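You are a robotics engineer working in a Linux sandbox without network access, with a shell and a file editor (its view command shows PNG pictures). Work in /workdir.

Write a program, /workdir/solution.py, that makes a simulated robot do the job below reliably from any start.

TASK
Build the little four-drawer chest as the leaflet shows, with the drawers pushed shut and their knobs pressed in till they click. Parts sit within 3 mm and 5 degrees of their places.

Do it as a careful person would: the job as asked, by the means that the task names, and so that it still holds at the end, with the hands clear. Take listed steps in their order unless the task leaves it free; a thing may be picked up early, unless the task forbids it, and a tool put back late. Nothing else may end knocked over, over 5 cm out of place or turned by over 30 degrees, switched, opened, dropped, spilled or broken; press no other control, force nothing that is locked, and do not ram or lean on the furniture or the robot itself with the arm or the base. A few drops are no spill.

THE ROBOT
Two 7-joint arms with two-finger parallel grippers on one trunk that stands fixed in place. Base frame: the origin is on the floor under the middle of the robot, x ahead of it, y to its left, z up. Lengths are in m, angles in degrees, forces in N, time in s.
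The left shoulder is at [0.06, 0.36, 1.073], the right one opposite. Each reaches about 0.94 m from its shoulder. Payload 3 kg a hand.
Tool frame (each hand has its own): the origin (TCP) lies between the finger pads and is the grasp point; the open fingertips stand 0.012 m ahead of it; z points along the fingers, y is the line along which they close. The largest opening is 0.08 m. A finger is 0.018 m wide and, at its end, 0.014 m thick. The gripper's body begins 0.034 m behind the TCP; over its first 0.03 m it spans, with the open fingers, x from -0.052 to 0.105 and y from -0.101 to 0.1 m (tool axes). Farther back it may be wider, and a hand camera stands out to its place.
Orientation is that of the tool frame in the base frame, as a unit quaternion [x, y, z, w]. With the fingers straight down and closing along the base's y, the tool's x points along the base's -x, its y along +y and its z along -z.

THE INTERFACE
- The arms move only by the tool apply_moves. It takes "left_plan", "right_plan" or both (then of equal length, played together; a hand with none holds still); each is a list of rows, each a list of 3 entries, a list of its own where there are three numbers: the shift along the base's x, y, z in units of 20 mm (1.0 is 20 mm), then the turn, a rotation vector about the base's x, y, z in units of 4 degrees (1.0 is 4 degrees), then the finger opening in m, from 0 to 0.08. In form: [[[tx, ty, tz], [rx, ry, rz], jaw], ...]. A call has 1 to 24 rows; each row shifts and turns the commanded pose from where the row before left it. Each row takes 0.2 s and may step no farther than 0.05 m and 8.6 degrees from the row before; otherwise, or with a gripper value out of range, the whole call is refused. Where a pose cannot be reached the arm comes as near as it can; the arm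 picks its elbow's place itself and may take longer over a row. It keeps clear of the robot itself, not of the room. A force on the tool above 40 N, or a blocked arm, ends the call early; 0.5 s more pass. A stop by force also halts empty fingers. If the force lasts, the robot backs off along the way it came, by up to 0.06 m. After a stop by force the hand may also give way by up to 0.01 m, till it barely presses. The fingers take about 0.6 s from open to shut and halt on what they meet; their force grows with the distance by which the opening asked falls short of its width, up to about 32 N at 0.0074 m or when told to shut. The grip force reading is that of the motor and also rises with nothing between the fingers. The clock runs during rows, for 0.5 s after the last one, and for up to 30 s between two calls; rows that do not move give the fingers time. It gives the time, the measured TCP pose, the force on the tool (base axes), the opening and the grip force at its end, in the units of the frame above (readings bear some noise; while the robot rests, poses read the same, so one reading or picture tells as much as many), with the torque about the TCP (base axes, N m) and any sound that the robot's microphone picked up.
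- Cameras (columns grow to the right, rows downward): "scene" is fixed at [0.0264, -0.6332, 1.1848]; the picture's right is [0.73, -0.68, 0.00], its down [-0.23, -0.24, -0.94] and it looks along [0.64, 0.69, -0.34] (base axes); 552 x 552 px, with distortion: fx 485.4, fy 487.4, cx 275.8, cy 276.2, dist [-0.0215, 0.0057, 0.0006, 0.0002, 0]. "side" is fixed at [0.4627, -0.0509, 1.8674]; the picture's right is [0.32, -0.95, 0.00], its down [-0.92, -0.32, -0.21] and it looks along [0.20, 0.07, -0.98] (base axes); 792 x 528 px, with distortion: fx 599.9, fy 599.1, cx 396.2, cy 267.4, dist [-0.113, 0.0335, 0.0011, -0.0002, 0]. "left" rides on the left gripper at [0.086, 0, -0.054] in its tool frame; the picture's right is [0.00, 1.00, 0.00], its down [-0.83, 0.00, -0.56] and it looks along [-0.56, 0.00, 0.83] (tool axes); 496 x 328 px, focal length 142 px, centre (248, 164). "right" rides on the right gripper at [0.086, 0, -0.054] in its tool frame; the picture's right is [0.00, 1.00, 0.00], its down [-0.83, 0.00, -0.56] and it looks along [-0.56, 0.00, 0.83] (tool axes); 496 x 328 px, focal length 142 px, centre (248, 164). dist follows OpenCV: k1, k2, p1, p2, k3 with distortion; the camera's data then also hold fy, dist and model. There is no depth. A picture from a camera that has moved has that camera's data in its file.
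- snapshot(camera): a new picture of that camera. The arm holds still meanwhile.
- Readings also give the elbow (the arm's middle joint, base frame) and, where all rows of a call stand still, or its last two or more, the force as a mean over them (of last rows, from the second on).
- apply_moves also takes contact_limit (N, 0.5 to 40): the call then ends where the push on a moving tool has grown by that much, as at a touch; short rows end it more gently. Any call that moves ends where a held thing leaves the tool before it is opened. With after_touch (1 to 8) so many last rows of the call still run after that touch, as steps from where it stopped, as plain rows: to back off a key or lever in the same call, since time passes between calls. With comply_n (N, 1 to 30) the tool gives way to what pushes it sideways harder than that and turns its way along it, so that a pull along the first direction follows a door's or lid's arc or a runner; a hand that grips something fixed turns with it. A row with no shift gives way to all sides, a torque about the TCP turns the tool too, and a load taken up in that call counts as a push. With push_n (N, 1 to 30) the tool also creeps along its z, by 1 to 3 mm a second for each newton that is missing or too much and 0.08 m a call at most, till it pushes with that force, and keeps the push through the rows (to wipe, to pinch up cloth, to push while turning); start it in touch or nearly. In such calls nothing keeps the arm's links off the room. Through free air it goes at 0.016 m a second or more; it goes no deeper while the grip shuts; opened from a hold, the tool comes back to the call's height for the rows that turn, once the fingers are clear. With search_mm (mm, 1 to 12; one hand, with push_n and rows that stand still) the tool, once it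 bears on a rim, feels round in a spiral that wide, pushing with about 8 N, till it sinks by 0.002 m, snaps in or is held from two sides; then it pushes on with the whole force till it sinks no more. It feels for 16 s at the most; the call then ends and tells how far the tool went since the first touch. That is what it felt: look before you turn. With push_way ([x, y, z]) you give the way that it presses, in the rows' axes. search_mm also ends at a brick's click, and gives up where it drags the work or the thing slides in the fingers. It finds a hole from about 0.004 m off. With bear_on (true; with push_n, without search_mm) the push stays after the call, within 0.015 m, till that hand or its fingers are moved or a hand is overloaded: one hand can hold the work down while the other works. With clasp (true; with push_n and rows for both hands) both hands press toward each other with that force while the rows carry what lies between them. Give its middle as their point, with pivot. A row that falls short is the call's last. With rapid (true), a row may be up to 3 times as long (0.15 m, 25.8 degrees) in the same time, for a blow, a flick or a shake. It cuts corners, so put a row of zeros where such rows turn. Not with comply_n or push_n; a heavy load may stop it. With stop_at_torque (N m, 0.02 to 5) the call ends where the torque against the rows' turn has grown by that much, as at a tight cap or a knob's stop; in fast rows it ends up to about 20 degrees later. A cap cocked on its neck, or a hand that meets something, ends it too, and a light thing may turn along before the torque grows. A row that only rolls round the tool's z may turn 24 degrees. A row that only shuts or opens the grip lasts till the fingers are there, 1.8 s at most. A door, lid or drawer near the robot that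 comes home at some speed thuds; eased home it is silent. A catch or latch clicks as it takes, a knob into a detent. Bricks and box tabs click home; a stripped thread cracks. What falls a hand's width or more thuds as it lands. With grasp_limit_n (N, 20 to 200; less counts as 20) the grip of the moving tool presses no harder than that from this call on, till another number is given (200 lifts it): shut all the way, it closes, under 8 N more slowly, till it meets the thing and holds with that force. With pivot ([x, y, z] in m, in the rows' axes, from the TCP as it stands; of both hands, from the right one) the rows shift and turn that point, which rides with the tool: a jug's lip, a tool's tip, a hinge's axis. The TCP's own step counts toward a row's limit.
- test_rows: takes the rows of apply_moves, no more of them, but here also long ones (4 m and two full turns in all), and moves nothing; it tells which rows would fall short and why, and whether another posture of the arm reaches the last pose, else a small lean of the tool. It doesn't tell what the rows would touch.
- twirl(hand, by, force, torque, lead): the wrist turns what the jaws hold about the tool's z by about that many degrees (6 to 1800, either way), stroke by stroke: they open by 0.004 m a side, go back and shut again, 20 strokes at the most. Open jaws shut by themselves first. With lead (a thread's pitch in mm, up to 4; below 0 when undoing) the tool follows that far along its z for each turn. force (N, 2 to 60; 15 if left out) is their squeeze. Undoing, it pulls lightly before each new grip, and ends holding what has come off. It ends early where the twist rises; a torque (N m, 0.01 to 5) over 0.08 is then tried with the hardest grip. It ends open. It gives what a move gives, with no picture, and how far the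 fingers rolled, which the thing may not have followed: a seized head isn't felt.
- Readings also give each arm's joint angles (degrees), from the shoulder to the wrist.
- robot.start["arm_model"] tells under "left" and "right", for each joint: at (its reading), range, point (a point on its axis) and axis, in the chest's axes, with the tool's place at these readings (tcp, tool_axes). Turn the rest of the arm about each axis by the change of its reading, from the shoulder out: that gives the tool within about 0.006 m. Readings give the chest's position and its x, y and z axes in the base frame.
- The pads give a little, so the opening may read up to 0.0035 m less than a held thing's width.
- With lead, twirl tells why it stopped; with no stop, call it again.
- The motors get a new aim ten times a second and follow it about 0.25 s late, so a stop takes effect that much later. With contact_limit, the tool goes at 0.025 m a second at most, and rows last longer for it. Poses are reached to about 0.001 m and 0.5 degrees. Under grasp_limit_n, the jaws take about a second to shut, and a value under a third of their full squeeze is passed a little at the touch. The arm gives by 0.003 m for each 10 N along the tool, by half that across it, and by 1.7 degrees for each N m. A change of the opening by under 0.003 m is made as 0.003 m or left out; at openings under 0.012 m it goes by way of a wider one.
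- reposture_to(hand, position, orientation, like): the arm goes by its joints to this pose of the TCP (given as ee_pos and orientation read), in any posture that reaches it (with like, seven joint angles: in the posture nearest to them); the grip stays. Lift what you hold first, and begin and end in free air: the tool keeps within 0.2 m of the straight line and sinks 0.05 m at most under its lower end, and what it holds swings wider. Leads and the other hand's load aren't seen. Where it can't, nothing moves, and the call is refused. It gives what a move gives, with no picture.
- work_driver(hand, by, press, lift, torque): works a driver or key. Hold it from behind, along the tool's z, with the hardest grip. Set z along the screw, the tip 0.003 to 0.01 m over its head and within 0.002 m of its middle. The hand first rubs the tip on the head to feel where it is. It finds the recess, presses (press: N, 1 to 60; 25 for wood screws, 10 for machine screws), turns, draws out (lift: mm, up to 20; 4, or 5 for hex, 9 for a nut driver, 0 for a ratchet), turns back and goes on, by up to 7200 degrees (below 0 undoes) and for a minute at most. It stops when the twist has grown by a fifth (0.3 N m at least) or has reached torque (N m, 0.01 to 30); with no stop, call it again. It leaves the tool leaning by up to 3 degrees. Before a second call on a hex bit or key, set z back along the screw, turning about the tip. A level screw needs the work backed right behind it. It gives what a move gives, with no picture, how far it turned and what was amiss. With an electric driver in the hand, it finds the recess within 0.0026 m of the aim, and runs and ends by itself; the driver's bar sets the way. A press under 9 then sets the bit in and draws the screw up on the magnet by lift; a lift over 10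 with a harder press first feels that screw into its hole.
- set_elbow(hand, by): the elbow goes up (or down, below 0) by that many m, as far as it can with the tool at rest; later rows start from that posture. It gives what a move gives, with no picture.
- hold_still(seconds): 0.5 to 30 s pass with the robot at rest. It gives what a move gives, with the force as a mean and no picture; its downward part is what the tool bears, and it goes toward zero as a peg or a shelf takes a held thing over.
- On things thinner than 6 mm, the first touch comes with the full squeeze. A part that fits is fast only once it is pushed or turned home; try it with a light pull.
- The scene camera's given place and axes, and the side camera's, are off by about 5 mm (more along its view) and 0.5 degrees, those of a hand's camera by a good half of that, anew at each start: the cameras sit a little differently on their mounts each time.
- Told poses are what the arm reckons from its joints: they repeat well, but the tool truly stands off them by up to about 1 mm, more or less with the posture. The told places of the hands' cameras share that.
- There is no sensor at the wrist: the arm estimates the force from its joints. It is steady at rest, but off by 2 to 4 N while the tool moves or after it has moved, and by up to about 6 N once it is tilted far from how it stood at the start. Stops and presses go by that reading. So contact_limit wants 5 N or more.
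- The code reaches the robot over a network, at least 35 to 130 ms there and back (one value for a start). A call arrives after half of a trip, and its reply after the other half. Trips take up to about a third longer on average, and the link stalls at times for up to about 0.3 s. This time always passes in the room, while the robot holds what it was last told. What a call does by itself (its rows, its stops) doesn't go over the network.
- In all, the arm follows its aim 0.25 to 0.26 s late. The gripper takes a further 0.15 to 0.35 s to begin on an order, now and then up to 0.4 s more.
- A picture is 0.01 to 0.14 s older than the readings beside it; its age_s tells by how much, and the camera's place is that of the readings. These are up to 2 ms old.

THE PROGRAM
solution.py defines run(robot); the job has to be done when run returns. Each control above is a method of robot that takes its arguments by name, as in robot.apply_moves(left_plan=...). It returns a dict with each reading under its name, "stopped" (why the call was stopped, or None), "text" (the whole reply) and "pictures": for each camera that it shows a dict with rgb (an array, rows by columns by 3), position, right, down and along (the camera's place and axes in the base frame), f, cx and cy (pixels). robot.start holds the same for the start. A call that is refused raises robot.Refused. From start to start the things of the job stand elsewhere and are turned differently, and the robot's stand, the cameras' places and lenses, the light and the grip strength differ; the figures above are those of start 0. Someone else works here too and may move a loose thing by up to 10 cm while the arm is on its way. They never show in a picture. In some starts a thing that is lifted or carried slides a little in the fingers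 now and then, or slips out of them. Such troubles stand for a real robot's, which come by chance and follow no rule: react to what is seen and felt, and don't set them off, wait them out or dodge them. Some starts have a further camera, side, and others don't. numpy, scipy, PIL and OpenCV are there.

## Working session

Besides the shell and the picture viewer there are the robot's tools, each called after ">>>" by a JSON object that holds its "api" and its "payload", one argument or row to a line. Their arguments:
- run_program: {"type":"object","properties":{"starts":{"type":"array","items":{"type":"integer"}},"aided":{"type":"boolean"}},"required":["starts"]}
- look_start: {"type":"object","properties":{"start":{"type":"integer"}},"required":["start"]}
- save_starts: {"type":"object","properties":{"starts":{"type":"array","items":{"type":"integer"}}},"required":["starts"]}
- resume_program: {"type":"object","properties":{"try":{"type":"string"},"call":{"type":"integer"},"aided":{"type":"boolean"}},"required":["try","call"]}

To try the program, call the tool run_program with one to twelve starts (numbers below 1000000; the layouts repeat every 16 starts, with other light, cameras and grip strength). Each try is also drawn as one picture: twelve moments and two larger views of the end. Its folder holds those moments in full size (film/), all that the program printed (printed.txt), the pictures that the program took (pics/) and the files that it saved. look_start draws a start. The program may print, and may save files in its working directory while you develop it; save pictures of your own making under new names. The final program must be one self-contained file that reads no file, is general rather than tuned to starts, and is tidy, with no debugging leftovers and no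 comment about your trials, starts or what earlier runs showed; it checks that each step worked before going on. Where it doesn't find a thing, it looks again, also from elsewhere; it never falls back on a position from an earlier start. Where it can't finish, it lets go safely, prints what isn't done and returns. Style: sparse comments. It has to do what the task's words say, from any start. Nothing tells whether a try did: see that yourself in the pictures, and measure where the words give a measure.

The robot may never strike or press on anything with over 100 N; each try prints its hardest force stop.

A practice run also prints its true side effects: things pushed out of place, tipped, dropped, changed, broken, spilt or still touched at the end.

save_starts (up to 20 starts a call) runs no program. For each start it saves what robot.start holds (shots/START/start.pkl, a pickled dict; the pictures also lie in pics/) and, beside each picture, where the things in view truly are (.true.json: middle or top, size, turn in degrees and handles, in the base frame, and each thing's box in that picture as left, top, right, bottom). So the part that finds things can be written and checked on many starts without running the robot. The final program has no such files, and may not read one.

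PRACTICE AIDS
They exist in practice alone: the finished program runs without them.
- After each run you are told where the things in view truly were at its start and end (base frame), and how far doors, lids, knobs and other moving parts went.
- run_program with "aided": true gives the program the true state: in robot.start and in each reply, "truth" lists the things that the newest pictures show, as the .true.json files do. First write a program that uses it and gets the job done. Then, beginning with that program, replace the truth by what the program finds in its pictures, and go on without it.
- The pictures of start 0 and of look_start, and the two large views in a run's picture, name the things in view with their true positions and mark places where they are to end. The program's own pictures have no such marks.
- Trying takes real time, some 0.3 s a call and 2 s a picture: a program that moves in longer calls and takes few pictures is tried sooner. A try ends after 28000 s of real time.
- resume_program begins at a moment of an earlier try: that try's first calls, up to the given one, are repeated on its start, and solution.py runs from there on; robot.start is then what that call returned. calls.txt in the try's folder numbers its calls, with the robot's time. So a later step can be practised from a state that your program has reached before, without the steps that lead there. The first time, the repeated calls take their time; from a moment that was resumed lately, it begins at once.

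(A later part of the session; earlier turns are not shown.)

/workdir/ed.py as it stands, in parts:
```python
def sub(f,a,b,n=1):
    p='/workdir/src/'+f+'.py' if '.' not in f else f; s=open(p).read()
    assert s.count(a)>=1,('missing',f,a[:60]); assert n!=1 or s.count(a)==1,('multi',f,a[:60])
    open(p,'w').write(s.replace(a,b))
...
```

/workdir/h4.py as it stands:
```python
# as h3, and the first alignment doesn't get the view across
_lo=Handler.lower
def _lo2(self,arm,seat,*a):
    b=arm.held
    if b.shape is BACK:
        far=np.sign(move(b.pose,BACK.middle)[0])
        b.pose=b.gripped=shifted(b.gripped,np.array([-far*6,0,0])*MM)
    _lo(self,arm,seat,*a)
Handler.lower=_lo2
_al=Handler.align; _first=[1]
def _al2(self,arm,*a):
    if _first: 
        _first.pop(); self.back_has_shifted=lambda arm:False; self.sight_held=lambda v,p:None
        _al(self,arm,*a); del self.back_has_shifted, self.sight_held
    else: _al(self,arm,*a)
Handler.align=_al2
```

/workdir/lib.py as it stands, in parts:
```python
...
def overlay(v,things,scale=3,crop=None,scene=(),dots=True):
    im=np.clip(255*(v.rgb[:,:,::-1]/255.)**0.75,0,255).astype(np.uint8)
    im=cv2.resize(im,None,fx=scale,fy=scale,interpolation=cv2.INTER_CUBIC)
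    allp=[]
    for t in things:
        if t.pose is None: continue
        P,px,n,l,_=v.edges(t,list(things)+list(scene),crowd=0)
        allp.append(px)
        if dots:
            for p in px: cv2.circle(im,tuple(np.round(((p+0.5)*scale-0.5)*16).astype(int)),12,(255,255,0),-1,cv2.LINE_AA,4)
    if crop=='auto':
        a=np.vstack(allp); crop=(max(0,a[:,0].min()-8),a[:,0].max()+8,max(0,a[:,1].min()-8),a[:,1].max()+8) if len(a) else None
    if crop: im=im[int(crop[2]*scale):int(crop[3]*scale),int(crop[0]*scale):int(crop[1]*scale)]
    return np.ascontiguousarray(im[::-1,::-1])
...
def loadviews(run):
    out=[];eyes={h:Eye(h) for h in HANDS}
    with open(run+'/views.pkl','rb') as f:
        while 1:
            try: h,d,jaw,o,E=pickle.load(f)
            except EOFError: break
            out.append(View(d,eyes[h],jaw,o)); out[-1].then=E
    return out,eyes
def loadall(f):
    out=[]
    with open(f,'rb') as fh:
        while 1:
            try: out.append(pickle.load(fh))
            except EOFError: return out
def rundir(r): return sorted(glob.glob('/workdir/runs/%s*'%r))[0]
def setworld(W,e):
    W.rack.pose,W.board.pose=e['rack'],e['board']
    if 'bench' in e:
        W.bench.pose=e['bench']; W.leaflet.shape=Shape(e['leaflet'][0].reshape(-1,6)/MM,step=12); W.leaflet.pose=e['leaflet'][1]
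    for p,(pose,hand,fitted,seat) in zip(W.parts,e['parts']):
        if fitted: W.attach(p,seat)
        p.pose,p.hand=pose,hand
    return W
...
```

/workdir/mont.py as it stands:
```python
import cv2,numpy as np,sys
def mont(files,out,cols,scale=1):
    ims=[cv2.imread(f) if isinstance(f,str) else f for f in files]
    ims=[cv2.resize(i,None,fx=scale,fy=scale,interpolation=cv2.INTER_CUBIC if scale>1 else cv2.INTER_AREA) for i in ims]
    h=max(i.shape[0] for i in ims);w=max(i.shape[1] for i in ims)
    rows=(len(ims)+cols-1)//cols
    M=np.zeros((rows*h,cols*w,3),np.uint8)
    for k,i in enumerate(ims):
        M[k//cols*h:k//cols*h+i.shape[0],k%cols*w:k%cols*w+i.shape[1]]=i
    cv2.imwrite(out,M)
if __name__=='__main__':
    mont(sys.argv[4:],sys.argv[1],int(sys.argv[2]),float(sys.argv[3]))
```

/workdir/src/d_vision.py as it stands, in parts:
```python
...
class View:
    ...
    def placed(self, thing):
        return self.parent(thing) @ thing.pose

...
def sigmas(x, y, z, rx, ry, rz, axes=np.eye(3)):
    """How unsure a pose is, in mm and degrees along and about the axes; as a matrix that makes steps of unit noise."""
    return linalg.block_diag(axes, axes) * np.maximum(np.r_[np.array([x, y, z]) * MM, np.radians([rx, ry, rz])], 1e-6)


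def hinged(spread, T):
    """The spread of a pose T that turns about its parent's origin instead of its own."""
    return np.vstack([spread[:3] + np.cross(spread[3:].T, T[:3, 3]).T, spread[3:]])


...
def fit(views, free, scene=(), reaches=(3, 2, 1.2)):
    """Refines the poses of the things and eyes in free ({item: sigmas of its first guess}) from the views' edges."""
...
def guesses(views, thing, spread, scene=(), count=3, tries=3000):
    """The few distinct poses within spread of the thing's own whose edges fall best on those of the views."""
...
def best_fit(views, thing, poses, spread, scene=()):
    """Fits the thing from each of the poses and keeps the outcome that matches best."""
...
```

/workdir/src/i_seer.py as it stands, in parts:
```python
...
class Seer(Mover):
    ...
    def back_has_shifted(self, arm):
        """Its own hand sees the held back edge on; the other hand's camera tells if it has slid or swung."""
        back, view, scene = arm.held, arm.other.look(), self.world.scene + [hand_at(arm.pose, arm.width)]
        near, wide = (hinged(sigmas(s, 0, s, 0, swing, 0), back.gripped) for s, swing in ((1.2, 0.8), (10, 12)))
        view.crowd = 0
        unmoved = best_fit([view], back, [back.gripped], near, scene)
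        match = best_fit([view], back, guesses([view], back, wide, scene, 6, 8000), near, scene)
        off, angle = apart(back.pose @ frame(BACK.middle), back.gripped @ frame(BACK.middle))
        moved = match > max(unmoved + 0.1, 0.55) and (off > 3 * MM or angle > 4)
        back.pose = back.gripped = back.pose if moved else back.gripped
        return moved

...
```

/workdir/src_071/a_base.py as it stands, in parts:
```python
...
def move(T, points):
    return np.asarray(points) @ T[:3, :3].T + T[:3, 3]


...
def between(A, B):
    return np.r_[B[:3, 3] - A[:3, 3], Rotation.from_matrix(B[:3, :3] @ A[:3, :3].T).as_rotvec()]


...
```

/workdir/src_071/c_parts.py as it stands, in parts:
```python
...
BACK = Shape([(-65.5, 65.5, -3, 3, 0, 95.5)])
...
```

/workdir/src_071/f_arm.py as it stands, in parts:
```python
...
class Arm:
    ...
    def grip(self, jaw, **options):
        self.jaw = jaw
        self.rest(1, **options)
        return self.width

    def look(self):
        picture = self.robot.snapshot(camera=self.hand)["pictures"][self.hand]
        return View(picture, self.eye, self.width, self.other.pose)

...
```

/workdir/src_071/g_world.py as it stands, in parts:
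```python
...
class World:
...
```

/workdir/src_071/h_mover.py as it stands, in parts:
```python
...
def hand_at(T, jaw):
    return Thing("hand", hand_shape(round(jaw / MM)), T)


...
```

>>> {"api": "resume_program", "payload": {
  "try": "067_start91",
  "call": 233,
  "aided": true
}}

```text
start 91: the program ran to its end; ended at 358 s after 52 calls; force stops 0; side effects: none; picture: runs/073_start91/film.png
truly, at the start (base frame, m): chest plinth middle [0.853, 0.009, 0.751], turned 9.0 degrees; left side panel middle [0.673, 0.409, 0.801], turned -88.0 degrees; right side panel middle [0.678, 0.285, 0.801], turned -88.0 degrees; middle panel middle [0.673, 0.347, 0.801], turned -88.0 degrees; back panel middle [0.693, 0.207, 0.797], turned 2.0 degrees; dowel middle [0.721, 0.098, 0.755], turned 50.0 degrees; chest top middle [0.851, 0.328, 0.768], turned 109.0 degrees; small drawer middle [0.832, -0.121, 0.771], turned -90.0 degrees; small drawer middle [0.832, -0.194, 0.771], turned -90.0 degrees; small drawer middle [0.832, -0.267, 0.771], turned -90.0 degrees; small drawer middle [0.832, -0.34, 0.771], turned -90.0 degrees; drawer knob middle [0.706, -0.12, 0.758], turned -90.0 degrees; drawer knob middle [0.706, -0.193, 0.758], turned -90.0 degrees; drawer knob middle [0.706, -0.266, 0.758], turned -90.0 degrees; drawer knob middle [0.706, -0.339, 0.758], turned -90.0 degrees; panel rack middle [0.759, 0.315, 0.758], turned -88.0 degrees
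truly, at the end (base frame, m): chest plinth middle [0.73, 0.066, 0.751], turned -90.0 degrees; left side panel middle [0.732, 0.13, 0.806], turned -90.0 degrees; right side panel middle [0.733, 0.002, 0.806], turned -90.0 degrees; middle panel middle [0.726, 0.066, 0.806], turned -90.0 degrees; back panel middle [0.777, 0.066, 0.81], turned -90.0 degrees; dowel middle [0.642, -0.11, 0.755], turned 49.0 degrees; dowel middle [0.648, 0.225, 0.764], turned 96.0 degrees; chest top middle [0.851, 0.328, 0.768], turned 109.0 degrees; small drawer middle [0.832, -0.121, 0.771], turned -90.0 degrees; small drawer middle [0.832, -0.194, 0.771], turned -90.0 degrees; small drawer middle [0.832, -0.267, 0.771], turned -90.0 degrees; small drawer middle [0.832, -0.34, 0.771], turned -90.0 degrees; drawer knob middle [0.706, -0.12, 0.758], turned -90.0 degrees; drawer knob middle [0.706, -0.193, 0.758], turned -90.0 degrees; drawer knob middle [0.706, -0.266, 0.758], turned -90.0 degrees; drawer knob middle [0.706, -0.339, 0.758], turned -90.0 degrees
bac358
```

```bash
cd /workdir; grep -E "across|held|sight|TROUBLE|contact" runs/073*/trace.txt | cut -c1-150
```

```text
# sight v3 back panel m0.90 [693.4 206.6 748.1] r[-0.   0.   2.3] TRUE[-0.4  0.4  1.2]
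# sight v4 back panel m0.88 [693.5 206.3 747.7] r[-0.   0.   2.1] TRUE[-0.5  0.7  1.5]
316.8 l apply n7 {'contact_limit': 6} [659.4 204.7 835.4] r[ 179.9   -0.2 -177.8] F[-0.4 -0.8  0. ] w0.0217  @e[29, 30, 130] q[15, 31, 0, 112, 0, 37, 
# sight v5 plinth m0.94 [730.1  64.6 738.9] r[  0.   -0.  -89.8] TRUE[-1.1  1.4  1.1]
# sight v6 plinth m0.96 [730.2  64.4 738.6] r[  0.   -0.  -89.8] TRUE[-1.2  1.6  1.4]
328.8 l apply n2 {'contact_limit': 6} [778.4  92.3 948.1] r[-179.8   -0.2   89.8] F[-0.3  0.2  0.9] w0.0059  @e[34, 28, 122] q[12, 50, 14, 62, -12, 70
330.0 l apply n6 {'contact_limit': 6} [778.3  92.3 944.3] r[-179.8   -0.1   89.8] F[ 1.7 -1.   0.3] w0.0059 stopped in row 3 (left hand): the force on
331.8 l apply n2 {'contact_limit': 6} [777.7  93.9 947.1] r[-179.8   -0.2   89.8] F[1.8 1.2 0.7] w0.0059  @e[34, 28, 122] q[12, 50, 14, 63, -12, 69, -
333.8 l apply n5 {'contact_limit': 6} [778.1  94.3 927.7] r[-179.8    0.6   89.7] F[ 0.7 -0.4  0.6] w0.0059 stopped in row 5 (left hand): the force on
# across v7 True m0.82 off [16.4  0.  12.1] r[ 0.  -7.7 -0. ] TRUE[ 0.2  4.  -4.1]
# across v9 False m1.00 off [16.4  0.  12.1] r[ 0.  -7.7 -0. ] TRUE[ 0.2  4.2 -3.9]
# held v8 back panel m0.58 off [16.4 -0.  12. ] r[ 0.  -7.7  0.1] TRUE[-0.4  4.6 -4.2]
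# sight v8 plinth m0.95 [730.4  64.3 738.7] r[  0.   -0.  -89.8] TRUE[-1.4  1.7  1.3]
# across v11 True m0.83 off [18.9  0.   7.1] r[ 0.  -7.3 -0. ] TRUE[0.6 7.  1.8]
# held v10 back panel m0.39 off [18.9  0.   7.1] r[ 0.  -7.3 -0. ] TRUE[-0.2  7.2  1.5]
# sight v10 plinth m0.89 [730.2  64.5 738.8] r[  0.   -0.  -89.9] TRUE[-1.2  1.5  1.2]
# across v13 False m0.79 off [18.9  0.   7.1] r[ 0.  -7.3 -0. ] TRUE[-0.4  5.9  2.7]
# held v12 back panel m0.38 off [18.9  0.   7.1] r[ 0.  -7.3 -0. ] TRUE[-1.2  6.3  2.3]
# sight v12 plinth m0.94 [730.2  64.5 738.7] r[  0.   -0.  -89.9] TRUE[-1.2  1.5  1.3]
340.6 l apply n2 {'contact_limit': 6} [778.3 106.8 946.5] r[-179.4   -7.4   90. ] F[ 1.1  0.2 -0.3] w0.0059  @e[34, 27, 121] q[15, 51, 11, 60, -16, 74
341.9 l apply n6 {'contact_limit': 6} [778.8 106.9 945.8] r[-179.4   -7.4   90.2] F[ 0.4 -0.6 -0.2] w0.0059 stopped in row 3 (left hand): the force on
343.9 l apply n2 {'contact_limit': 6} [778.2 108.9 948.7] r[-179.4   -7.4   90.2] F[1.  2.  0.3] w0.0059  @e[34, 27, 121] q[14, 50, 11, 60, -16, 74, -
345.1 l apply n6 {'contact_limit': 6} [778.4 108.5 945.4] r[-179.4   -7.4   90.2] F[ 2.5 -0.2  0.7] w0.0059 stopped in row 3 (left hand): the force on
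347.0 l apply n2 {'contact_limit': 6} [777.4 105.4 948.5] r[-179.8   -7.3   89.7] F[-0.4  0.6  1.5] w0.0059  @e[34, 27, 121] q[15, 50, 11, 60, -16, 73
348.8 l apply n6 {'contact_limit': 6} [777.8 105.2 920.9] r[-179.8   -7.3   89.7] F[-0.5  1.5 -0.5] w0.0059  @e[34, 27, 120] q[14, 52, 11, 62, -16, 71
# across v14 False m0.53 off [17.3 -0.   6.9] r[ 0.  -7.3 -0. ] TRUE[-0.4  5.5  1.8]
353.1 l apply n16 {'contact_limit': 9} [777.4 104.2 849.2] r[-179.8   -7.3   89.7] F[1.2 0.9 1. ] w0.0059 stopped in row 16 (left hand): the force on 
# sight v15 plinth m0.85 [730.   64.4 738.8] r[  0.   -0.  -89.9] TRUE[-0.   1.6  1.2]
```

```bash
cd /workdir; export OMP_NUM_THREADS=1; cat > g21.py <<'E'
from lib import *
import sys
d=rundir(sys.argv[1]); views,eyes=loadviews(d)
ims=[]
for e in loadall(d+'/events.pkl'):
    if e['kind']!='across': continue
    v=views[e['n']]; v.eye.pose=e['eye']; W=setworld(World(),e); b=W.panels[3]; b.pose=e['after']
    t=next((t for t in e['truth'] if t['name']=='back panel'),None)
    ims.append(overlay(v,[b,W.chest],6,'auto',W.scene))
    c=W.chest; p0=c.pose; out=[]
    for cr in (0,2):
        v.crowd=cr; c.pose=p0; fit([v],{c:sigmas(0,3,3,0,0,0)},W.scene); out.append((np.round(between(p0,c.pose)[:3]*1e3,1),round(c.match,2)))
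    print(e['n'],t and t['tilt'],'%.1f'%np.degrees(np.arccos(min(1,v.placed(b)[2,2]))),out)
h=max(i.shape[0] for i in ims)
cv2.imwrite('/tmp/a.png',np.hstack([np.pad(i,((0,h-i.shape[0]),(0,0),(0,0))) for i in ims[:4]]))
E
sed -i 's/v.edges(t,list(things)+list(scene),crowd=0)/v.edges(t,list(things)+list(scene),0)/' lib.py; python3 g21.py 072;  python3 g21.py 073
```

```text
6 0 1.5 [(array([ 0. , -1.1,  1.9]), 0.77), (array([ 0. , -1.5,  2. ]), 0.83)]
8 0 0.7 [(array([ 0. , -0.8,  1.7]), 0.74), (array([ 0. , -1.3,  2.1]), 0.82)]
9 0 0.1 [(array([ 0. , -0.9,  2. ]), 0.77), (array([ 0. , -1.2,  2.2]), 0.82)]
7 11 8.4 [(array([ 0. , -1. ,  1.9]), 0.8), (array([ 0. , -1.1,  2. ]), 0.87)]
9 10 7.6 [(array([ 0. , -0.7,  1.7]), 0.76), (array([ 0. , -0.8,  1.8]), 0.82)]
11 3 0.6 [(array([ 0. , -0.6,  1.7]), 0.78), (array([ 0. , -0.8,  1.8]), 0.83)]
13 3 0.6 [(array([ 0. , -1. ,  1.8]), 0.79), (array([ 0. , -1.2,  2. ]), 0.84)]
14 3 0.2 [(array([ 0. , -1. ,  2.2]), 0.81), (array([ 0. , -1.1,  2.4]), 0.83)]
```

View /tmp/a.png

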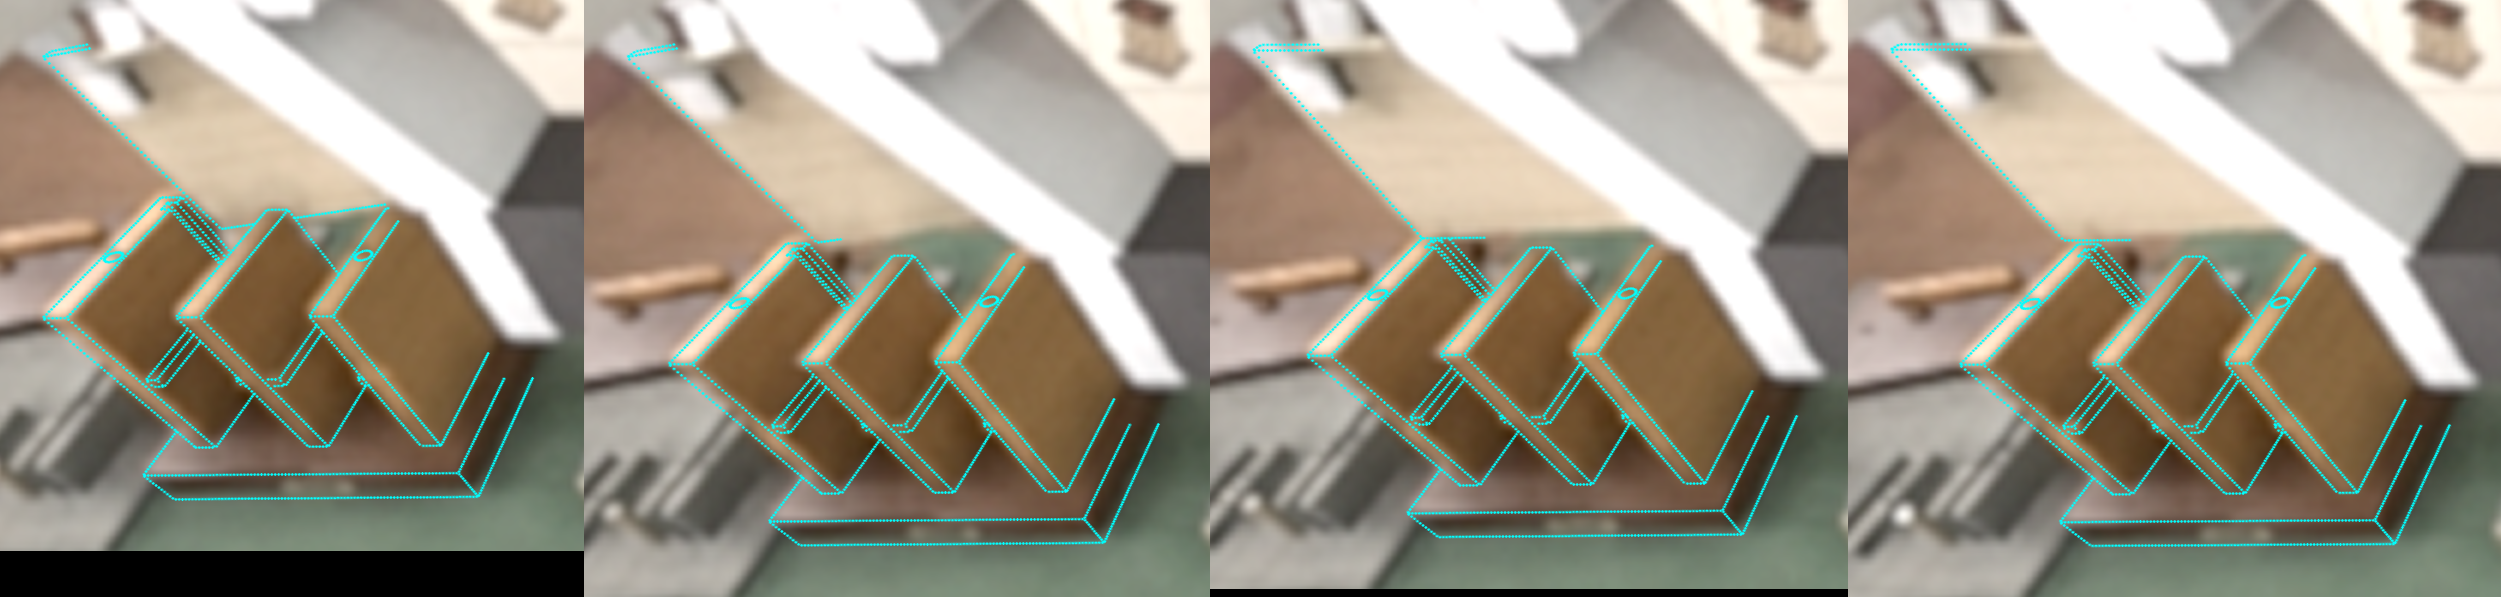

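```bash
cd /workdir; export OMP_NUM_THREADS=1; cat > /tmp/e.py <<'E'
from ed import *
sub('i_seer','''        back, view, scene = arm.held, arm.other.look(),''','''        arm.other.grip(0)
        back, view, scene = arm.held, arm.other.look(),''')
E
python3 /tmp/e.py; python3 xr.py 067_start91 7 h4.py 7; cat src/g_world.py
```

```text
067_start91 call 233 fit_back


# ---------------------------------------------------------------- the bench and what is on it

FACING = turn("z", -90)
GOOD = 0.45
DOWEL_SEATS = [mm(x, 0, 104) for x in (-PITCH, PITCH)]
DRAWER_SEATS = [mm(x, -3.5, z) for z in (22, 73) for x in (-PITCH / 2, PITCH / 2)]
KNOB_SEAT = mm(0, -52, 22)


class Part(Thing):
    """A part of the chest; seat is its pose on the plinth, home its pose on the rack or board that holds it."""

    def __init__(self, name, shape, seat=None, holder=None, home=None):
        super().__init__(name, shape)
        self.seat, self.holder, self.home = seat, holder, home
        self.fitted, self.origin, self.gripped, self.colours = False, None, None, None


class World:
    def __init__(self):
        self.bench, self.leaflet = Thing("bench", BENCH), Thing("leaflet", BENCH)
        self.rack, self.board = rack, board = Thing("rack", RACK), Thing("board", BOARD)
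        self.chest = Part("plinth", PLINTH, np.eye(4))
        self.panels = [Part("left side panel", LEFT_SIDE, mm(-PITCH, 3, 14), rack, mm(-99, -82, 9)),
                       Part("right side panel", RIGHT_SIDE, mm(PITCH, 3, 14), rack, mm(31, -82, 9)),
                       Part("middle panel", MIDDLE, mm(0, -3.5, 14), rack, mm(-34, -85, 9)),
                       Part("back panel", BACK, mm(0, 47.3, 22), rack, mm(106, -70, 9) @ turn("z", 90))]
        self.dowels = [Part("dowel", DOWEL) for _ in DOWEL_SEATS]
        self.top = Part("top", TOP, mm(0, 0, 118))
        self.drawers = [Part("drawer", DRAWER, None, board, mm(x, 47, 9)) for x in COLUMNS]
        self.knobs = [Part("knob", KNOB, None, board, mm(x - 0.6, -79, 18)) for x in COLUMNS]
        self.parts = [self.chest, *self.panels, *self.dowels, self.top, *self.drawers, *self.knobs]
        self.walls = joined([(PLINTH, np.eye(4))] + [(part.shape, part.seat) for part in self.panels])
        self.carcass = joined([(self.walls, np.eye(4)), (TOP, self.top.seat)])

    @property
    def level(self):
        return self.bench.pose[2, 3]

    @property
    def scene(self):
        """Everything with a known pose that can hide something."""
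        return [t for t in [self.rack, self.board] + self.parts if t.pose is not None]

    @property
    def fitted(self):
        return [part for part in self.parts if part.fitted]

    def obstacles(self, *but):
        things = self.scene + [self.bench, self.leaflet]
        return [t for t in things if t.pose is not None and not t.hand and t not in but]

    def ground(self, points):
        """The height of the flat surface under the points."""
        over = [(np.abs(move(inv(t.pose), points)) < t.shape.high)[..., :2].all(-1) for t in (self.rack, self.board)]
        return self.level + 9 * MM * np.any(over, 0)

    def stood(self, pose, shape):
        """The pose raised or lowered till the shape rests on the surface under its middle."""
        return raised(pose, self.ground(move(pose, shape.middle)) - move(pose, shape.points)[:, 2].min())

    def vacant(self, part, pose, margin=-2.5 * MM):
        core = move(pose, 0.75 * part.shape.points + 0.25 * part.shape.middle)
        return not any(touch(part.shape, pose, t.shape, t.pose, margin)
                       or t in self.parts and t.shape.distance(move(inv(t.pose), core)).min() == 0
                       for t in self.obstacles(part, self.leaflet, *self.fitted * (part is self.chest)))

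    def gap_middle(self, x):
        """The bench's y halfway between rack and board at its x, and the side that the rack is on."""
        back, sides = inv(self.bench.pose), []
        for plate in (self.rack, self.board):
            points = move(back @ plate.pose, plate.shape.points)
            points = points[np.abs(points[:, 0] - x) < 0.08]
            sides.append(points[np.abs(points[:, 1]).argmin(), 1])
        return np.mean(sides), np.sign(sides[0] - sides[1])

    def free_places(self, part, rests, plinths=()):
        """Places on level ground where the part, turned like one of the rests, stands well apart. The nearest first."""
        points = np.vstack([move(t.pose, t.shape.points) for t in self.obstacles(part, self.bench, self.leaflet)])
        points = np.vstack([points[points[:, 2] > self.level + 0.012]] + [move(T, PLINTH.points) for T in plinths])
        tree, shape, places = cKDTree(points[:, :2]), part.shape, []
        spots = np.mgrid[0.035:0.2 + 0.1 * (not plinths):0.012, -0.4:0.4:0.012, 0:1].reshape(3, -1).T
        spots = move(self.bench.pose, spots[np.abs(spots[:, 1] - self.gap_middle(0.14)[0]) > 0.145 * bool(plinths)])
        spots = spots[tree.query(spots[:, :2])[0] > 0.034]
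        for p, rest in itertools.product(spots[np.argsort(np.linalg.norm(spots - part.pose[:3, 3], axis=1))], rests):
            T = self.stood(frame(p, rest[:3, :3]) @ frame(-shape.middle), shape)
            plan = move(T, shape.points[::9])
            margin = np.vstack([plan + (a, b, 0) for a in (-0.008, 0.008) for b in (-0.008, 0.008)])
            if (all(np.any(np.greater(apart(T, other), (shape.radius / 2 + 0.017, 1))) for other in places)
                    and tree.query(plan[:, :2])[0].min() > 0.028 and np.ptp(self.ground(margin)) == 0
                    and move(inv(self.bench.pose), plan)[:, 0].min() > 0 and self.vacant(part, raised(T, 0.002), 0)
                    and not any(touch(PLINTH, P, shape, T) for P in plinths)):
                places.append(T)
                yield T
                if len(places) == 8 * len(rests):
                    return

    def attach(self, part, seat):
        """Notes the part as fitted. Those of the carcass become one shape with the plinth."""
        part.seat, part.fitted, part.hand = seat, True, None
        if part.holder is not self.board:
            part.pose = None
            built = [(p.shape, p.seat) for p in self.fitted if p.holder is not self.board]
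            self.chest.shape = joined([(PLINTH, np.eye(4))] + built)
        self.follow_chest()

    def follow_chest(self):
        for part in self.drawers + self.knobs:
            if part.fitted:
                part.pose = self.chest.pose @ part.seat

    def chart(self, views, scene=(), cell=2 * MM):
        return Chart(views, self.bench.pose, (-0.04, 0.42, -0.56, 0.56), cell, scene)

    def best_views(self, views, thing):
        points, others = move(thing.pose, thing.shape.points[::7]), [t for t in self.scene if t is not thing]
        return sorted(views, key=lambda v: -v.sees(points, others).sum() / apart(v.camera, thing.pose)[0] ** 2)[:4]

    def choose(self, views, thing, poses, spread=ON_BENCH, enough=GOOD):
        """Gives the thing the best matching of the poses, or none."""
        outcomes = [(0.0, None)]
        for thing.pose in poses:
            fit(self.best_views(views, thing), {thing: spread}, self.scene)
            outcomes.append((thing.match * thing.count / (thing.count + 15), thing.pose))
        thing.match, thing.pose = max(outcomes, key=lambda o: o[0])
        if thing.match < enough:
            thing.pose = None
        return thing.pose is not None

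    def find_fixtures(self, views):
        """Finds rack and board, each as one shape with the parts that it holds."""
        chart, found = self.chart(views), []
        for plate in (self.rack, self.board):
            stored = [(part.shape, part.home) for part in self.parts if part.holder is plate]
            loaded = Thing(plate.name, joined([(plate.shape, np.eye(4))] + stored, 3))
            places = chart.scan(loaded.shape, np.eye(4), np.arange(-115, -64, 1.5), np.arange(-16, 9, 4) * MM, 2)
            self.choose(views, loaded, [T for _, T in places], sigmas(20, 20, 5, 0, 0, 10), 0.3)
            found.append(loaded)
        if all(loaded.pose is not None for loaded in found):
            self.rack.pose, self.board.pose = (loaded.pose for loaded in found)
            self.set_level((self.rack.pose[2, 3] + self.board.pose[2, 3]) / 2)
            return True

    def set_level(self, z):
        self.bench.pose = at_height(self.bench.pose, z)
        for thing in self.scene:
            thing.pose = self.stood(thing.pose, thing.shape) if thing in self.parts else at_height(thing.pose, z)

    def find_leaflet(self, views):
        """The leaflet as steps that lean back from its white foot."""
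        chart = Chart(views, self.bench.pose, (0.28, 0.46, -0.56, 0.56), 4 * MM, self.scene)
        light = chart.blend(0, lambda picture: picture.min(2, keepdims=True), 0.1)[..., 0]
        white = ndimage.binary_opening(light > 0.75 * np.percentile(light, 96), iterations=2)
        cells = chart.corner + np.argwhere(white & (white.sum(1, keepdims=True) > 25)) * chart.cell
        if len(cells):
            front, y = cells[:, 0].min(), np.median(cells[:, 1])
            boxes = [(front + 0.3 * z, 0.6, y - 0.33, y + 0.33, z, z + 0.03) for z in np.arange(0, 0.3, 0.03)]
            self.leaflet.shape, self.leaflet.pose = Shape(np.array(boxes) / MM, step=12), self.bench.pose

    def find_by_edges(self, views, part):
        places = self.chart(views).scan(part.shape, np.eye(4), np.arange(0, 360, 3), (0, 0.009), 12)
        poses = [T for _, T in sorted(places, key=lambda place: -place[0])
                 if abs(self.ground(T[:3, 3]) - T[2, 3]) < 2 * MM and self.vacant(part, T, -5 * MM)]
        poses = [T @ turn("z", a) for T in poses[:3] for a in (0, 180)]
        poses += [T for T in [part.origin] if T is not None and self.vacant(part, T)]
        poses = [T for T in poses if part.pose is None or T[:3, 0] @ part.pose[:3, 0] > 0]
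        if self.choose(views, part, poses) and part.shape is PLINTH and self.slot_contrast(views) < 0:
            self.choose(views, part, [part.pose @ turn("z", 180)])
        return part.pose is not None

    def find_fallen(self, views, part, last):
        """A dropped part may lie in any way: it is sought by its colour, then fitted by its edges."""
        others, shape = self.obstacles(part, self.leaflet), part.shape
        chart = self.chart([tinted(view, part.colours, others, self.level + 0.024) for view in views], others, 4 * MM)
        free = (T for T in tumbles(chart, shape, last)
                if all(t.shape.holds(move(inv(t.pose) @ T, shape.core)).mean() < 0.2 for t in others))
        poses, outcomes = list(itertools.islice(free, 6)), [(0.0, 0.0, None)]
        for size, kept in ((6, 3), (8, 2), (4, 1), (2, 1)):
            fits = []
            for part.pose in [X for T in poses for X in shape.alike(T) if apart(last, X)[1] < 135]:
                spread = hinged(sigmas(*[size] * 6), frame(-part.pose[:3, :3] @ shape.middle))
                match = locate(self.best_views(views, part), part, spread, self.scene, 2)
                fits.append((match * part.count ** 0.2 * (1 - apart(last, part.pose)[1] / 800), match, part.pose))
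            outcomes += fits
            poses = [T for *_, T in sorted(fits, key=lambda o: -o[0])[:kept]]
        _, part.match, part.pose = max(outcomes, key=lambda o: o[0])
        return part.match > 0.55

    def slot_contrast(self, views):
        """The plinth's slots are darker than its face, so this is below 0 if it is taken the wrong way round."""
        spots = np.array([(x + dx, y + dy, 22) for x, y in ((0, -46.7), (-PITCH, 53.2), (PITCH, 53.2))
                          for dx in (-3, 0, 3) for dy in (-1, 0, 1)]) * MM
        slots, faces = (move(self.chest.pose, spots * (a, a, 1)) for a in (1, -1))
        total = count = 0
        for view in views:
            dark, light = (np.log(view.sample(view.project(p)[None]).mean(2)[0].clip(0) + 5) for p in (slots, faces))
            weight = view.sees(slots + MM * UP, self.scene) * view.sees(faces + MM * UP, self.scene)
            weight = weight / apart(view.camera, self.chest.pose)[0] ** 4
            total, count = total + weight @ (light - dark), count + weight.sum()
        return total / (count + 1e-6)

    def find_dowel(self, views, dowel):
        """Dowels are too thin for a scan of edges: it takes pale spots with a bright top, and fits the edges there."""
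        others = [part for part in self.obstacles(dowel) if part in self.parts]
        chart, outcomes = self.chart(views, others), [(0.075, None)]
        for lift in (0, 0.009):
            body = np.minimum(*(chart.blend(lift + z, paleness) for z in (0.018, 0.028)))
            score = cv2.GaussianBlur(np.sqrt(body * chart.blend(lift + 0.03, glint)), (0, 0), 1)
            score -= np.maximum(*(cv2.morphologyEx(score, cv2.MORPH_OPEN, np.ones(n)) for n in ((1, 13), (13, 1))))
            score -= 2 * ndimage.median_filter(score, 15)
            for cell in peaks(score, 7, 20):
                dowel.pose = frame(chart.points(cell, lift)[0])
                room = min(part.shape.distance(move(inv(part.pose) @ dowel.pose, DOWEL.middle / 2)) for part in others)
                grounds = self.ground(move(dowel.pose, DOWEL.points[::6]))
                if score[tuple(cell)] > 0.09 and room > 5 * MM and np.abs(grounds - dowel.pose[2, 3]).min() < 2 * MM:
                    locate(self.best_views(views, dowel), dowel, sigmas(6, 6, 0, 0, 0, 0), self.scene)
                    worth = score[tuple(cell)] * dowel.match * dowel.count / (dowel.count + 15)
                    if self.vacant(dowel, raised(dowel.pose, 4 * MM), -1.5 * MM):
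                        outcomes.append((worth, dowel.pose))
        dowel.match, dowel.pose = max(outcomes, key=lambda o: o[0])
        return dowel.pose is not None

    def find_knob(self, views, knob):
        """Knobs shine too much for a scan of edges: it matches their plan with what has the colour of brass."""
        chart = self.chart(views, [part for part in self.obstacles(knob) if part in self.parts])
        outcomes, yaws = [(0.1, None)], np.arange(0, 360, 7.5)
        grid = np.mgrid[-22:22.1:0.5, -22:22.1:0.5, 0:1].reshape(3, -1).T * MM
        for lift in (0, 0.009):
            brass, scores = chart.blend(lift + 0.009, brassiness)[..., 0], []
            for yaw in yaws:
                spots = move(turn("z", -yaw), grid)[:, None]
                plan = ((spots > KNOB.solids[..., 0]) & (spots < KNOB.solids[..., 1])).all(2).any(1).reshape(89, 89)
                plan = cv2.GaussianBlur(plan.astype(np.float32), (0, 0), 2)[::4, ::4]
                rim = cv2.dilate(plan, np.ones((7, 7))) - plan
                scores.append(cv2.filter2D(brass, -1, plan / plan.sum() - rim / rim.sum()))
            best = np.max(scores, 0)
            for i, j in peaks(best, 9, 12):
                yaw = yaws[np.argmax([score[i, j] for score in scores])]
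                pose = chart.place((i, j), lift + 0.009, yaw)
                if abs(self.ground(pose[:3, 3]) - self.level - lift) < 2 * MM and self.vacant(knob, pose):
                    outcomes.append((best[i, j], pose))
        knob.match, knob.pose = max(outcomes, key=lambda o: o[0])
        return knob.pose is not None

    def find(self, views, part):
        last = part.pose
        {DOWEL: self.find_dowel, KNOB: self.find_knob}.get(part.shape, self.find_by_edges)(views, part)
        standing = part.match, part.pose
        if part.origin is not None and part.colours is not None and part.match < 0.75:
            if not self.find_fallen(views, part, last) or part.match < standing[0] + 0.08:
                part.match, part.pose = standing
        return part.pose is not None

    def take_stock(self, views, eyes):
        """Finds the parts, then refines them together with the cameras. Returns those not found."""
        stored = [part for part in self.parts if part.holder]
        for part in stored:
            part.pose = part.holder.pose @ part.home
        for part in (self.chest, self.top):
            self.find_by_edges(views, part)
        for lift in (2, 2, 0):
            free = {thing: sigmas(2, 2, lift, 0, 0, 1) for thing in self.scene}
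            fit(views, free | {eye: sigmas(1, 1, 1, 0.3, 0.3, 0.3) for eye in eyes}, reaches=(2, 1.2))
            sunk = [p.pose[2, 3] - self.stood(p.pose, p.shape)[2, 3] for p in self.scene if p in self.parts]
            self.set_level((self.rack.pose[2, 3] + self.board.pose[2, 3]) / 2 + np.median(sunk))
        for part in self.panels + self.drawers + [self.top] * (self.top.pose is not None):
            part.colours = palette(views, part, self.obstacles(part))
        for dowel in self.dowels:
            self.find_dowel(views, dowel)
        self.find_leaflet(views)
        return [part for part in self.parts if part.pose is None]
```

>>> {"api": "resume_program", "payload": {
  "try": "067_start91",
  "call": 233,
  "aided": true
}}

```text
start 91: the program ran to its end; ended at 388 s after 71 calls; force stops 0; side effects: none; picture: runs/074_start91/film.png
truly, at the start (base frame, m): chest plinth middle [0.853, 0.009, 0.751], turned 9.0 degrees; left side panel middle [0.673, 0.409, 0.801], turned -88.0 degrees; right side panel middle [0.678, 0.285, 0.801], turned -88.0 degrees; middle panel middle [0.673, 0.347, 0.801], turned -88.0 degrees; back panel middle [0.693, 0.207, 0.797], turned 2.0 degrees; dowel middle [0.721, 0.098, 0.755], turned 50.0 degrees; chest top middle [0.851, 0.328, 0.768], turned 109.0 degrees; small drawer middle [0.832, -0.121, 0.771], turned -90.0 degrees; small drawer middle [0.832, -0.194, 0.771], turned -90.0 degrees; small drawer middle [0.832, -0.267, 0.771], turned -90.0 degrees; small drawer middle [0.832, -0.34, 0.771], turned -90.0 degrees; drawer knob middle [0.706, -0.12, 0.758], turned -90.0 degrees; drawer knob middle [0.706, -0.193, 0.758], turned -90.0 degrees; drawer knob middle [0.706, -0.266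, 0.758], turned -90.0 degrees; drawer knob middle [0.706, -0.339, 0.758], turned -90.0 degrees; panel rack middle [0.759, 0.315, 0.758], turned -88.0 degrees
truly, at the end (base frame, m): chest plinth middle [0.73, 0.065, 0.751], turned -90.0 degrees; left side panel middle [0.733, 0.13, 0.806], turned -90.0 degrees; right side panel middle [0.733, 0.001, 0.806], turned -90.0 degrees; middle panel middle [0.726, 0.066, 0.806], turned -90.0 degrees; back panel middle [0.777, 0.065, 0.81], turned -90.0 degrees; dowel middle [0.642, -0.11, 0.755], turned 49.0 degrees; dowel middle [0.648, 0.225, 0.764], turned 96.0 degrees; chest top middle [0.851, 0.328, 0.768], turned 109.0 degrees; small drawer middle [0.832, -0.121, 0.771], turned -90.0 degrees; small drawer middle [0.832, -0.194, 0.771], turned -90.0 degrees; small drawer middle [0.832, -0.267, 0.771], turned -90.0 degrees; small drawer middle [0.832, -0.34, 0.771], turned -90.0 degrees; drawer knob middle [0.706, -0.12, 0.758], turned -90.0 degrees; drawer knob middle [0.706, -0.193, 0.758], turned -90.0 degrees; drawer knob middle [0.706, -0.266, 0.758], turned -90.0 degrees; drawer knob middle [0.706, -0.339, 0.758], turned -90.0 degrees
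bac388
```

```bash
cd /workdir; export OMP_NUM_THREADS=1; grep -E "across|held|sight|TROUBLE|contact" runs/074*/trace.txt | cut -c1-100; python3 g21.py 074
```

```text
# sight v3 back panel m0.88 [693.6 206.7 748.1] r[-0.   0.   1.9] TRUE[-0.6  0.3  1.2]
# sight v4 back panel m0.84 [693.6 206.5 747.9] r[-0.   0.   2.1] TRUE[-0.6  0.5  1.4]
317.0 l apply n7 {'contact_limit': 6} [659.  204.8 835.5] r[-179.7   -0.1 -178.1] F[ 0.9 -0.1  0.9] 
# sight v5 plinth m0.94 [730.1  64.7 738.8] r[  0.   -0.  -89.9] TRUE[-1.1  1.3  1.2]
# sight v6 plinth m0.95 [730.2  64.2 738.6] r[  0.   -0.  -89.8] TRUE[-1.2  1.8  1.4]
328.8 l apply n2 {'contact_limit': 6} [776.2  93.6 947.1] r[179.8   0.   90.3] F[-1.2 -0.2  1. ] w0.
330.8 l apply n5 {'contact_limit': 6} [777.6  93.8 927.4] r[179.8   0.4  90.2] F[-0.3  0.7  2. ] w0.
# across v7 True m0.76 off [17.9 -0.  11.6] r[ 0.  -9.7 -0. ] TRUE[-0.4  3.7 -3.8]
# across v9 False m0.73 off [17.9 -0.  11.6] r[ 0.  -9.7 -0. ] TRUE[ 0.1  3.7 -3.7]
# held v8 back panel m0.66 off [17.4  0.  11.1] r[ 0.1 -9.5  0. ] TRUE[-0.2  3.8 -3.4]
# sight v8 plinth m0.93 [730.2  64.3 738.8] r[  0.   -0.  -89.8] TRUE[-1.2  1.7  1.2]
# across v11 False m0.73 off [17.9 -0.  11.6] r[ 0.  -9.7 -0. ] TRUE[ 0.3  4.  -3.1]
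# held v10 back panel m0.40 off [17.8 -0.1 11.3] r[ 0.  -9.7  0. ] TRUE[ 0.2  4.4 -2.8]
# sight v10 plinth m0.97 [730.   64.7 738.7] r[  0.   -0.  -89.9] TRUE[-1.   1.3  1.3]
339.5 l apply n2 {'contact_limit': 6} [776.6 102.9 944.4] r[179.7  -9.4  90.3] F[-1.1 -0.3  0.3] w0.
340.6 l apply n5 {'contact_limit': 6} [776.8 102.8 944.3] r[179.7  -9.4  90.3] F[0.4 1.2 1.6] w0.005
342.5 l apply n2 {'contact_limit': 6} [777.3 105.6 947.2] r[179.7  -9.4  90.3] F[-1.3  0.6  1.6] w0.
343.6 l apply n6 {'contact_limit': 6} [777.1 105.8 944. ] r[179.7  -9.4  90.3] F[0.6 0.  2. ] w0.005
345.4 l apply n2 {'contact_limit': 6} [776.4 102.  947.6] r[179.7  -9.4  90.2] F[-0.2  1.2  0.2] w0.
346.7 l apply n6 {'contact_limit': 6} [776.7 101.9 943.9] r[179.7  -9.4  90.3] F[2.1 1.3 1.6] w0.005
348.5 l apply n2 {'contact_limit': 6} [778.4 104.  947.2] r[179.7  -9.4  90.3] F[0.7 2.5 0.8] w0.005
349.6 l apply n6 {'contact_limit': 6} [778.5 104.  943.8] r[179.7  -9.4  90.3] F[ 1.  -1.6  1.2] w0.
351.4 l apply n2 {'contact_limit': 6} [775.3 103.2 946.9] r[179.7  -9.4  90.3] F[ 0.7  0.3 -0.1] w0.
352.6 l apply n6 {'contact_limit': 6} [775.2 103.6 943.4] r[179.7  -9.4  90.3] F[-0.3  0.6  1.1] w0.
354.4 l apply n2 {'contact_limit': 6} [777.  106.9 946.3] r[179.7  -9.3  90.3] F[0.  0.3 1.5] w0.005
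355.7 l apply n6 {'contact_limit': 6} [777.1 106.8 943.6] r[179.7  -9.4  90.3] F[ 0.7 -0.8  0.5] w0.
357.5 l apply n2 {'contact_limit': 6} [776.8 100.3 945.9] r[179.7  -9.4  90.2] F[-0.4  0.3  0.5] w0.
359.5 l apply n6 {'contact_limit': 6} [776.7 100.4 917.4] r[179.7  -9.4  90.3] F[0.  2.2 0.3] w0.005
# across v12 False m0.64 off [14.6 -0.1 10.8] r[ 0.  -9.7  0. ] TRUE[ 0.2  2.  -2.9]
364.7 l apply n16 {'contact_limit': 9} [777.  100.8 848.1] r[179.7  -9.   90.2] F[-1.6  0.1  1.6] w0
376.0 l apply n7 {'contact_limit': 6} [777.7  63.8 870.5] r[179.9   0.2  90. ] F[-0.4  0.7  1.9] w0.
# sight v13 plinth m0.80 [730.5  64.4 738.9] r[  0.   -0.  -89.9] TRUE[-0.5  0.6  1.1]
7 10 9.9 [(array([0. , 0.3, 1.3]), 0.61), (array([0. , 0.3, 1.3]), 0.65)]
9 9 9.4 [(array([ 0. , -0.1,  1.5]), 0.77), (array([ 0. , -0.2,  1.6]), 0.82)]
11 0 0.4 [(array([0. , 0.1, 1.3]), 0.73), (array([ 0. , -0.2,  1.7]), 0.82)]
12 2 0.5 [(array([ 0. , -0.6,  2.1]), 0.78), (array([ 0. , -0.8,  2.2]), 0.82)]
```

View /tmp/a.png

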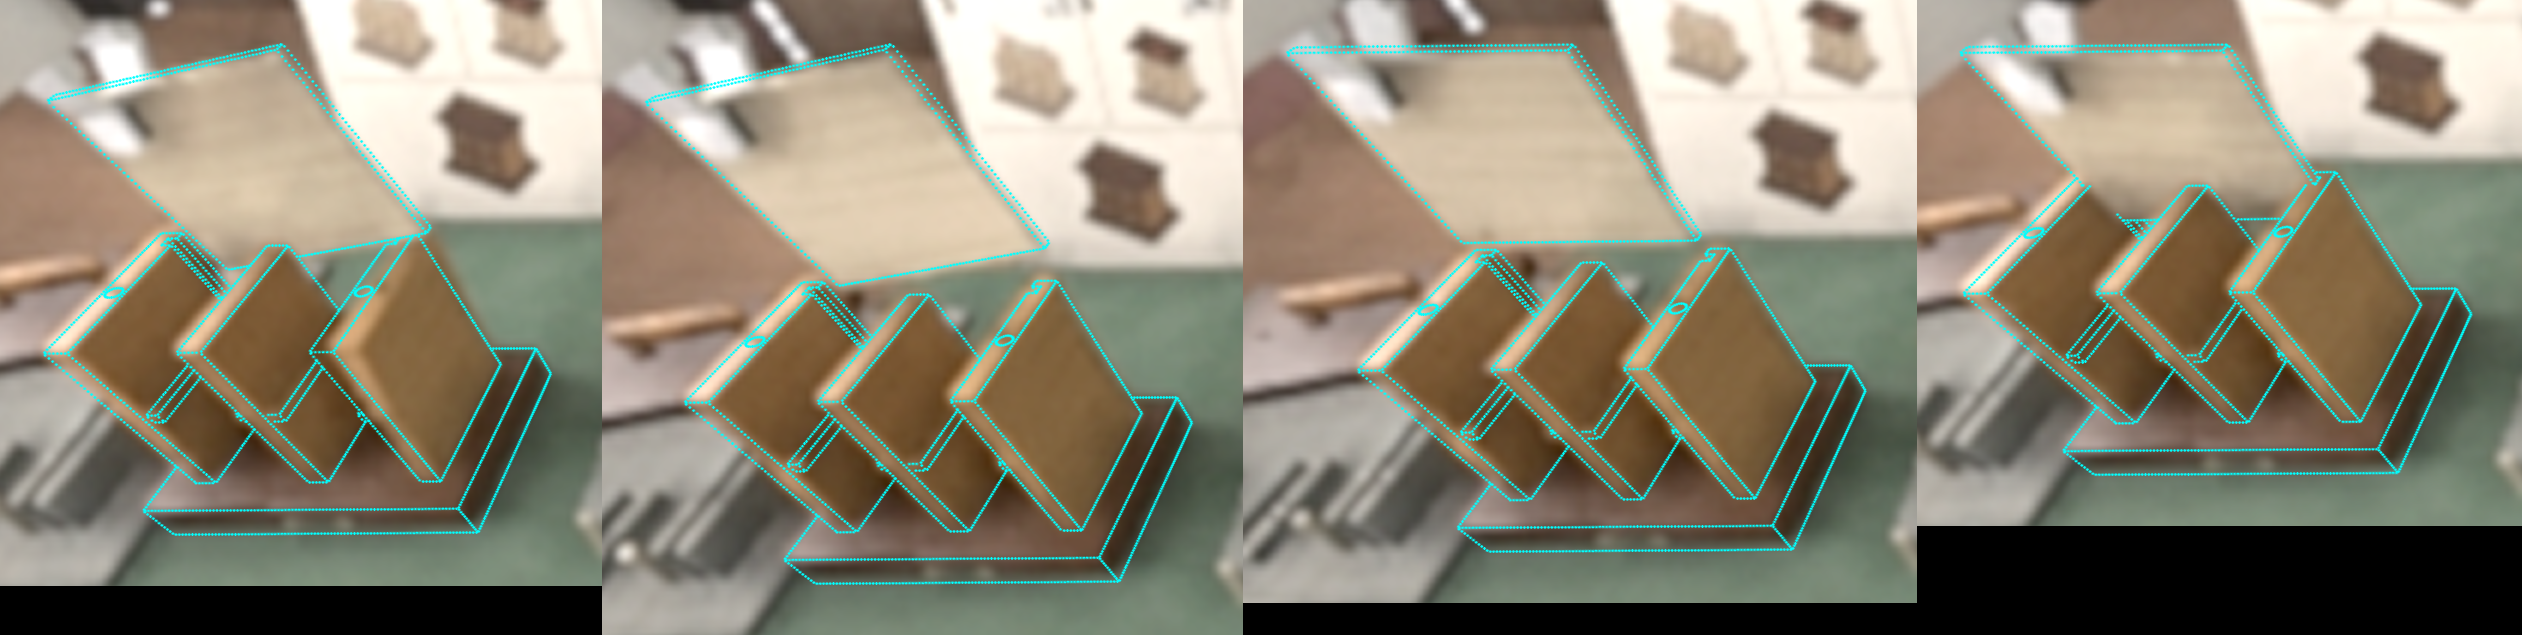

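```bash
cd /workdir; export OMP_NUM_THREADS=1; cat > g22.py <<'E'
from lib import *
import sys
C=[]
for r in sys.argv[1:]:
    d=rundir(r); views,eyes=loadviews(d)
    for e in loadall(d+'/events.pkl'):
        t=e['kind']=='across' and next((t for t in e['truth'] or [] if t['name']=='back panel'),None)
        if t and t['tilt']<13: C.append((r,views[e['n']],e,t))
def meas(v,b,scene,var):
    v.crowd=0
    s=[1.2,4,4,4,4][var]
    near,wide=(hinged(sigmas(s,0,s,0,w,0),b.gripped) for s,w in ((s,s*.7),(10,12)))
    m=best_fit([v],b,guesses([v],b,wide,scene,[6,6,1,1,6][var],8000),near,scene)
    if var>=3: fit([v],{b:near},scene,(2,2,1.5))
    return b.match
R={}
for r,v,e,t in C:
    out=[]
    for var in range(5):
        v.eye.pose=e['eye']; W=setworld(World(),e); b=W.panels[3]; b.pose=b.gripped=e['before']
        m=meas(v,b,W.scene+[hand_at(v.tools[b.hand],0.006)],var)
        P=v.placed(b); err=(np.array(t['centre'])-move(P,BACK.middle))*1e3; tilt=np.degrees(np.arccos(min(1,P[2,2])))
        out.append('y%4.1f z%4.1f t%4.1f m%.2f'%(err[1],err[2],tilt,m)); R.setdefault(var,[]).append((err[1],err[2],tilt-t['tilt']))
    print(r,'%2d'%t['tilt'],' | '.join(out))
for k in R: print(k,np.mean(R[k],0).round(1),np.std(R[k],0).round(1))
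E
python3 g22.py 071 072 074
```

```text
071  0 y-1.3 z-0.7 t 0.4 m0.76 | y-0.1 z-1.0 t 0.5 m0.77 | y-0.1 z-1.0 t 0.5 m0.77 | y 0.0 z-1.1 t 0.5 m0.77 | y 0.0 z-1.1 t 0.5 m0.77
071 10 y 0.3 z 0.3 t11.5 m0.71 | y 0.7 z-0.2 t11.4 m0.72 | y 0.2 z-0.3 t11.2 m0.68 | y 0.6 z-0.4 t11.3 m0.66 | y 0.8 z-0.3 t11.4 m0.68
072  0 y 0.5 z-1.8 t 1.6 m0.68 | y 1.0 z-2.0 t 1.7 m0.70 | y 1.0 z-2.0 t 1.7 m0.70 | y 1.1 z-1.8 t 1.9 m0.68 | y 1.1 z-1.8 t 1.9 m0.68
072  0 y 2.4 z-2.4 t 1.2 m0.67 | y 1.4 z-1.7 t 1.4 m0.68 | y 0.8 z-1.1 t 1.9 m0.58 | y 1.1 z-1.2 t 1.8 m0.61 | y 1.2 z-1.5 t 1.5 m0.64
072  0 y 0.1 z-4.0 t 1.3 m0.64 | y 1.5 z-3.4 t 0.7 m0.67 | y 1.8 z-2.9 t 0.3 m0.67 | y 2.2 z-2.5 t 0.2 m0.66 | y 2.1 z-2.8 t 0.1 m0.66
074 10 y 3.6 z-3.8 t 9.8 m0.76 | y 3.0 z-4.1 t 9.0 m0.75 | y 2.4 z-3.1 t10.4 m0.63 | y 2.0 z-3.3 t10.1 m0.67 | y 2.5 z-3.5 t 9.7 m0.68
074  9 y 3.1 z-1.8 t 9.3 m0.70 | y 2.6 z-1.1 t10.1 m0.72 | y 3.1 z-1.1 t10.2 m0.69 | y 3.0 z-1.5 t 9.8 m0.69 | y 2.9 z-1.5 t 9.8 m0.69
074  0 y 2.6 z-1.1 t 2.4 m0.76 | y 2.8 z-1.1 t 2.4 m0.77 | y 2.8 z-1.1 t 2.4 m0.77 | y 3.0 z-1.1 t 2.4 m0.76 | y 3.0 z-1.1 t 2.4 m0.76
074  2 y 2.1 z-2.2 t 2.7 m0.59 | y 3.3 z-2.6 t 0.9 m0.58 | y 4.1 z-2.7 t 3.3 m0.57 | y 4.1 z-1.7 t 2.3 m0.55 | y 3.7 z-2.4 t 1.0 m0.58
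0 [ 1.5 -1.9  1. ] [1.6 1.3 0.7]
1 [ 1.8 -1.9  0.8] [1.1 1.2 1.1]
2 [ 1.8 -1.7  1.2] [1.3 0.9 0.7]
3 [ 1.9 -1.6  1. ] [1.2 0.8 0.8]
4 [ 1.9 -1.8  0.8] [1.1 0.9 1. ]
```

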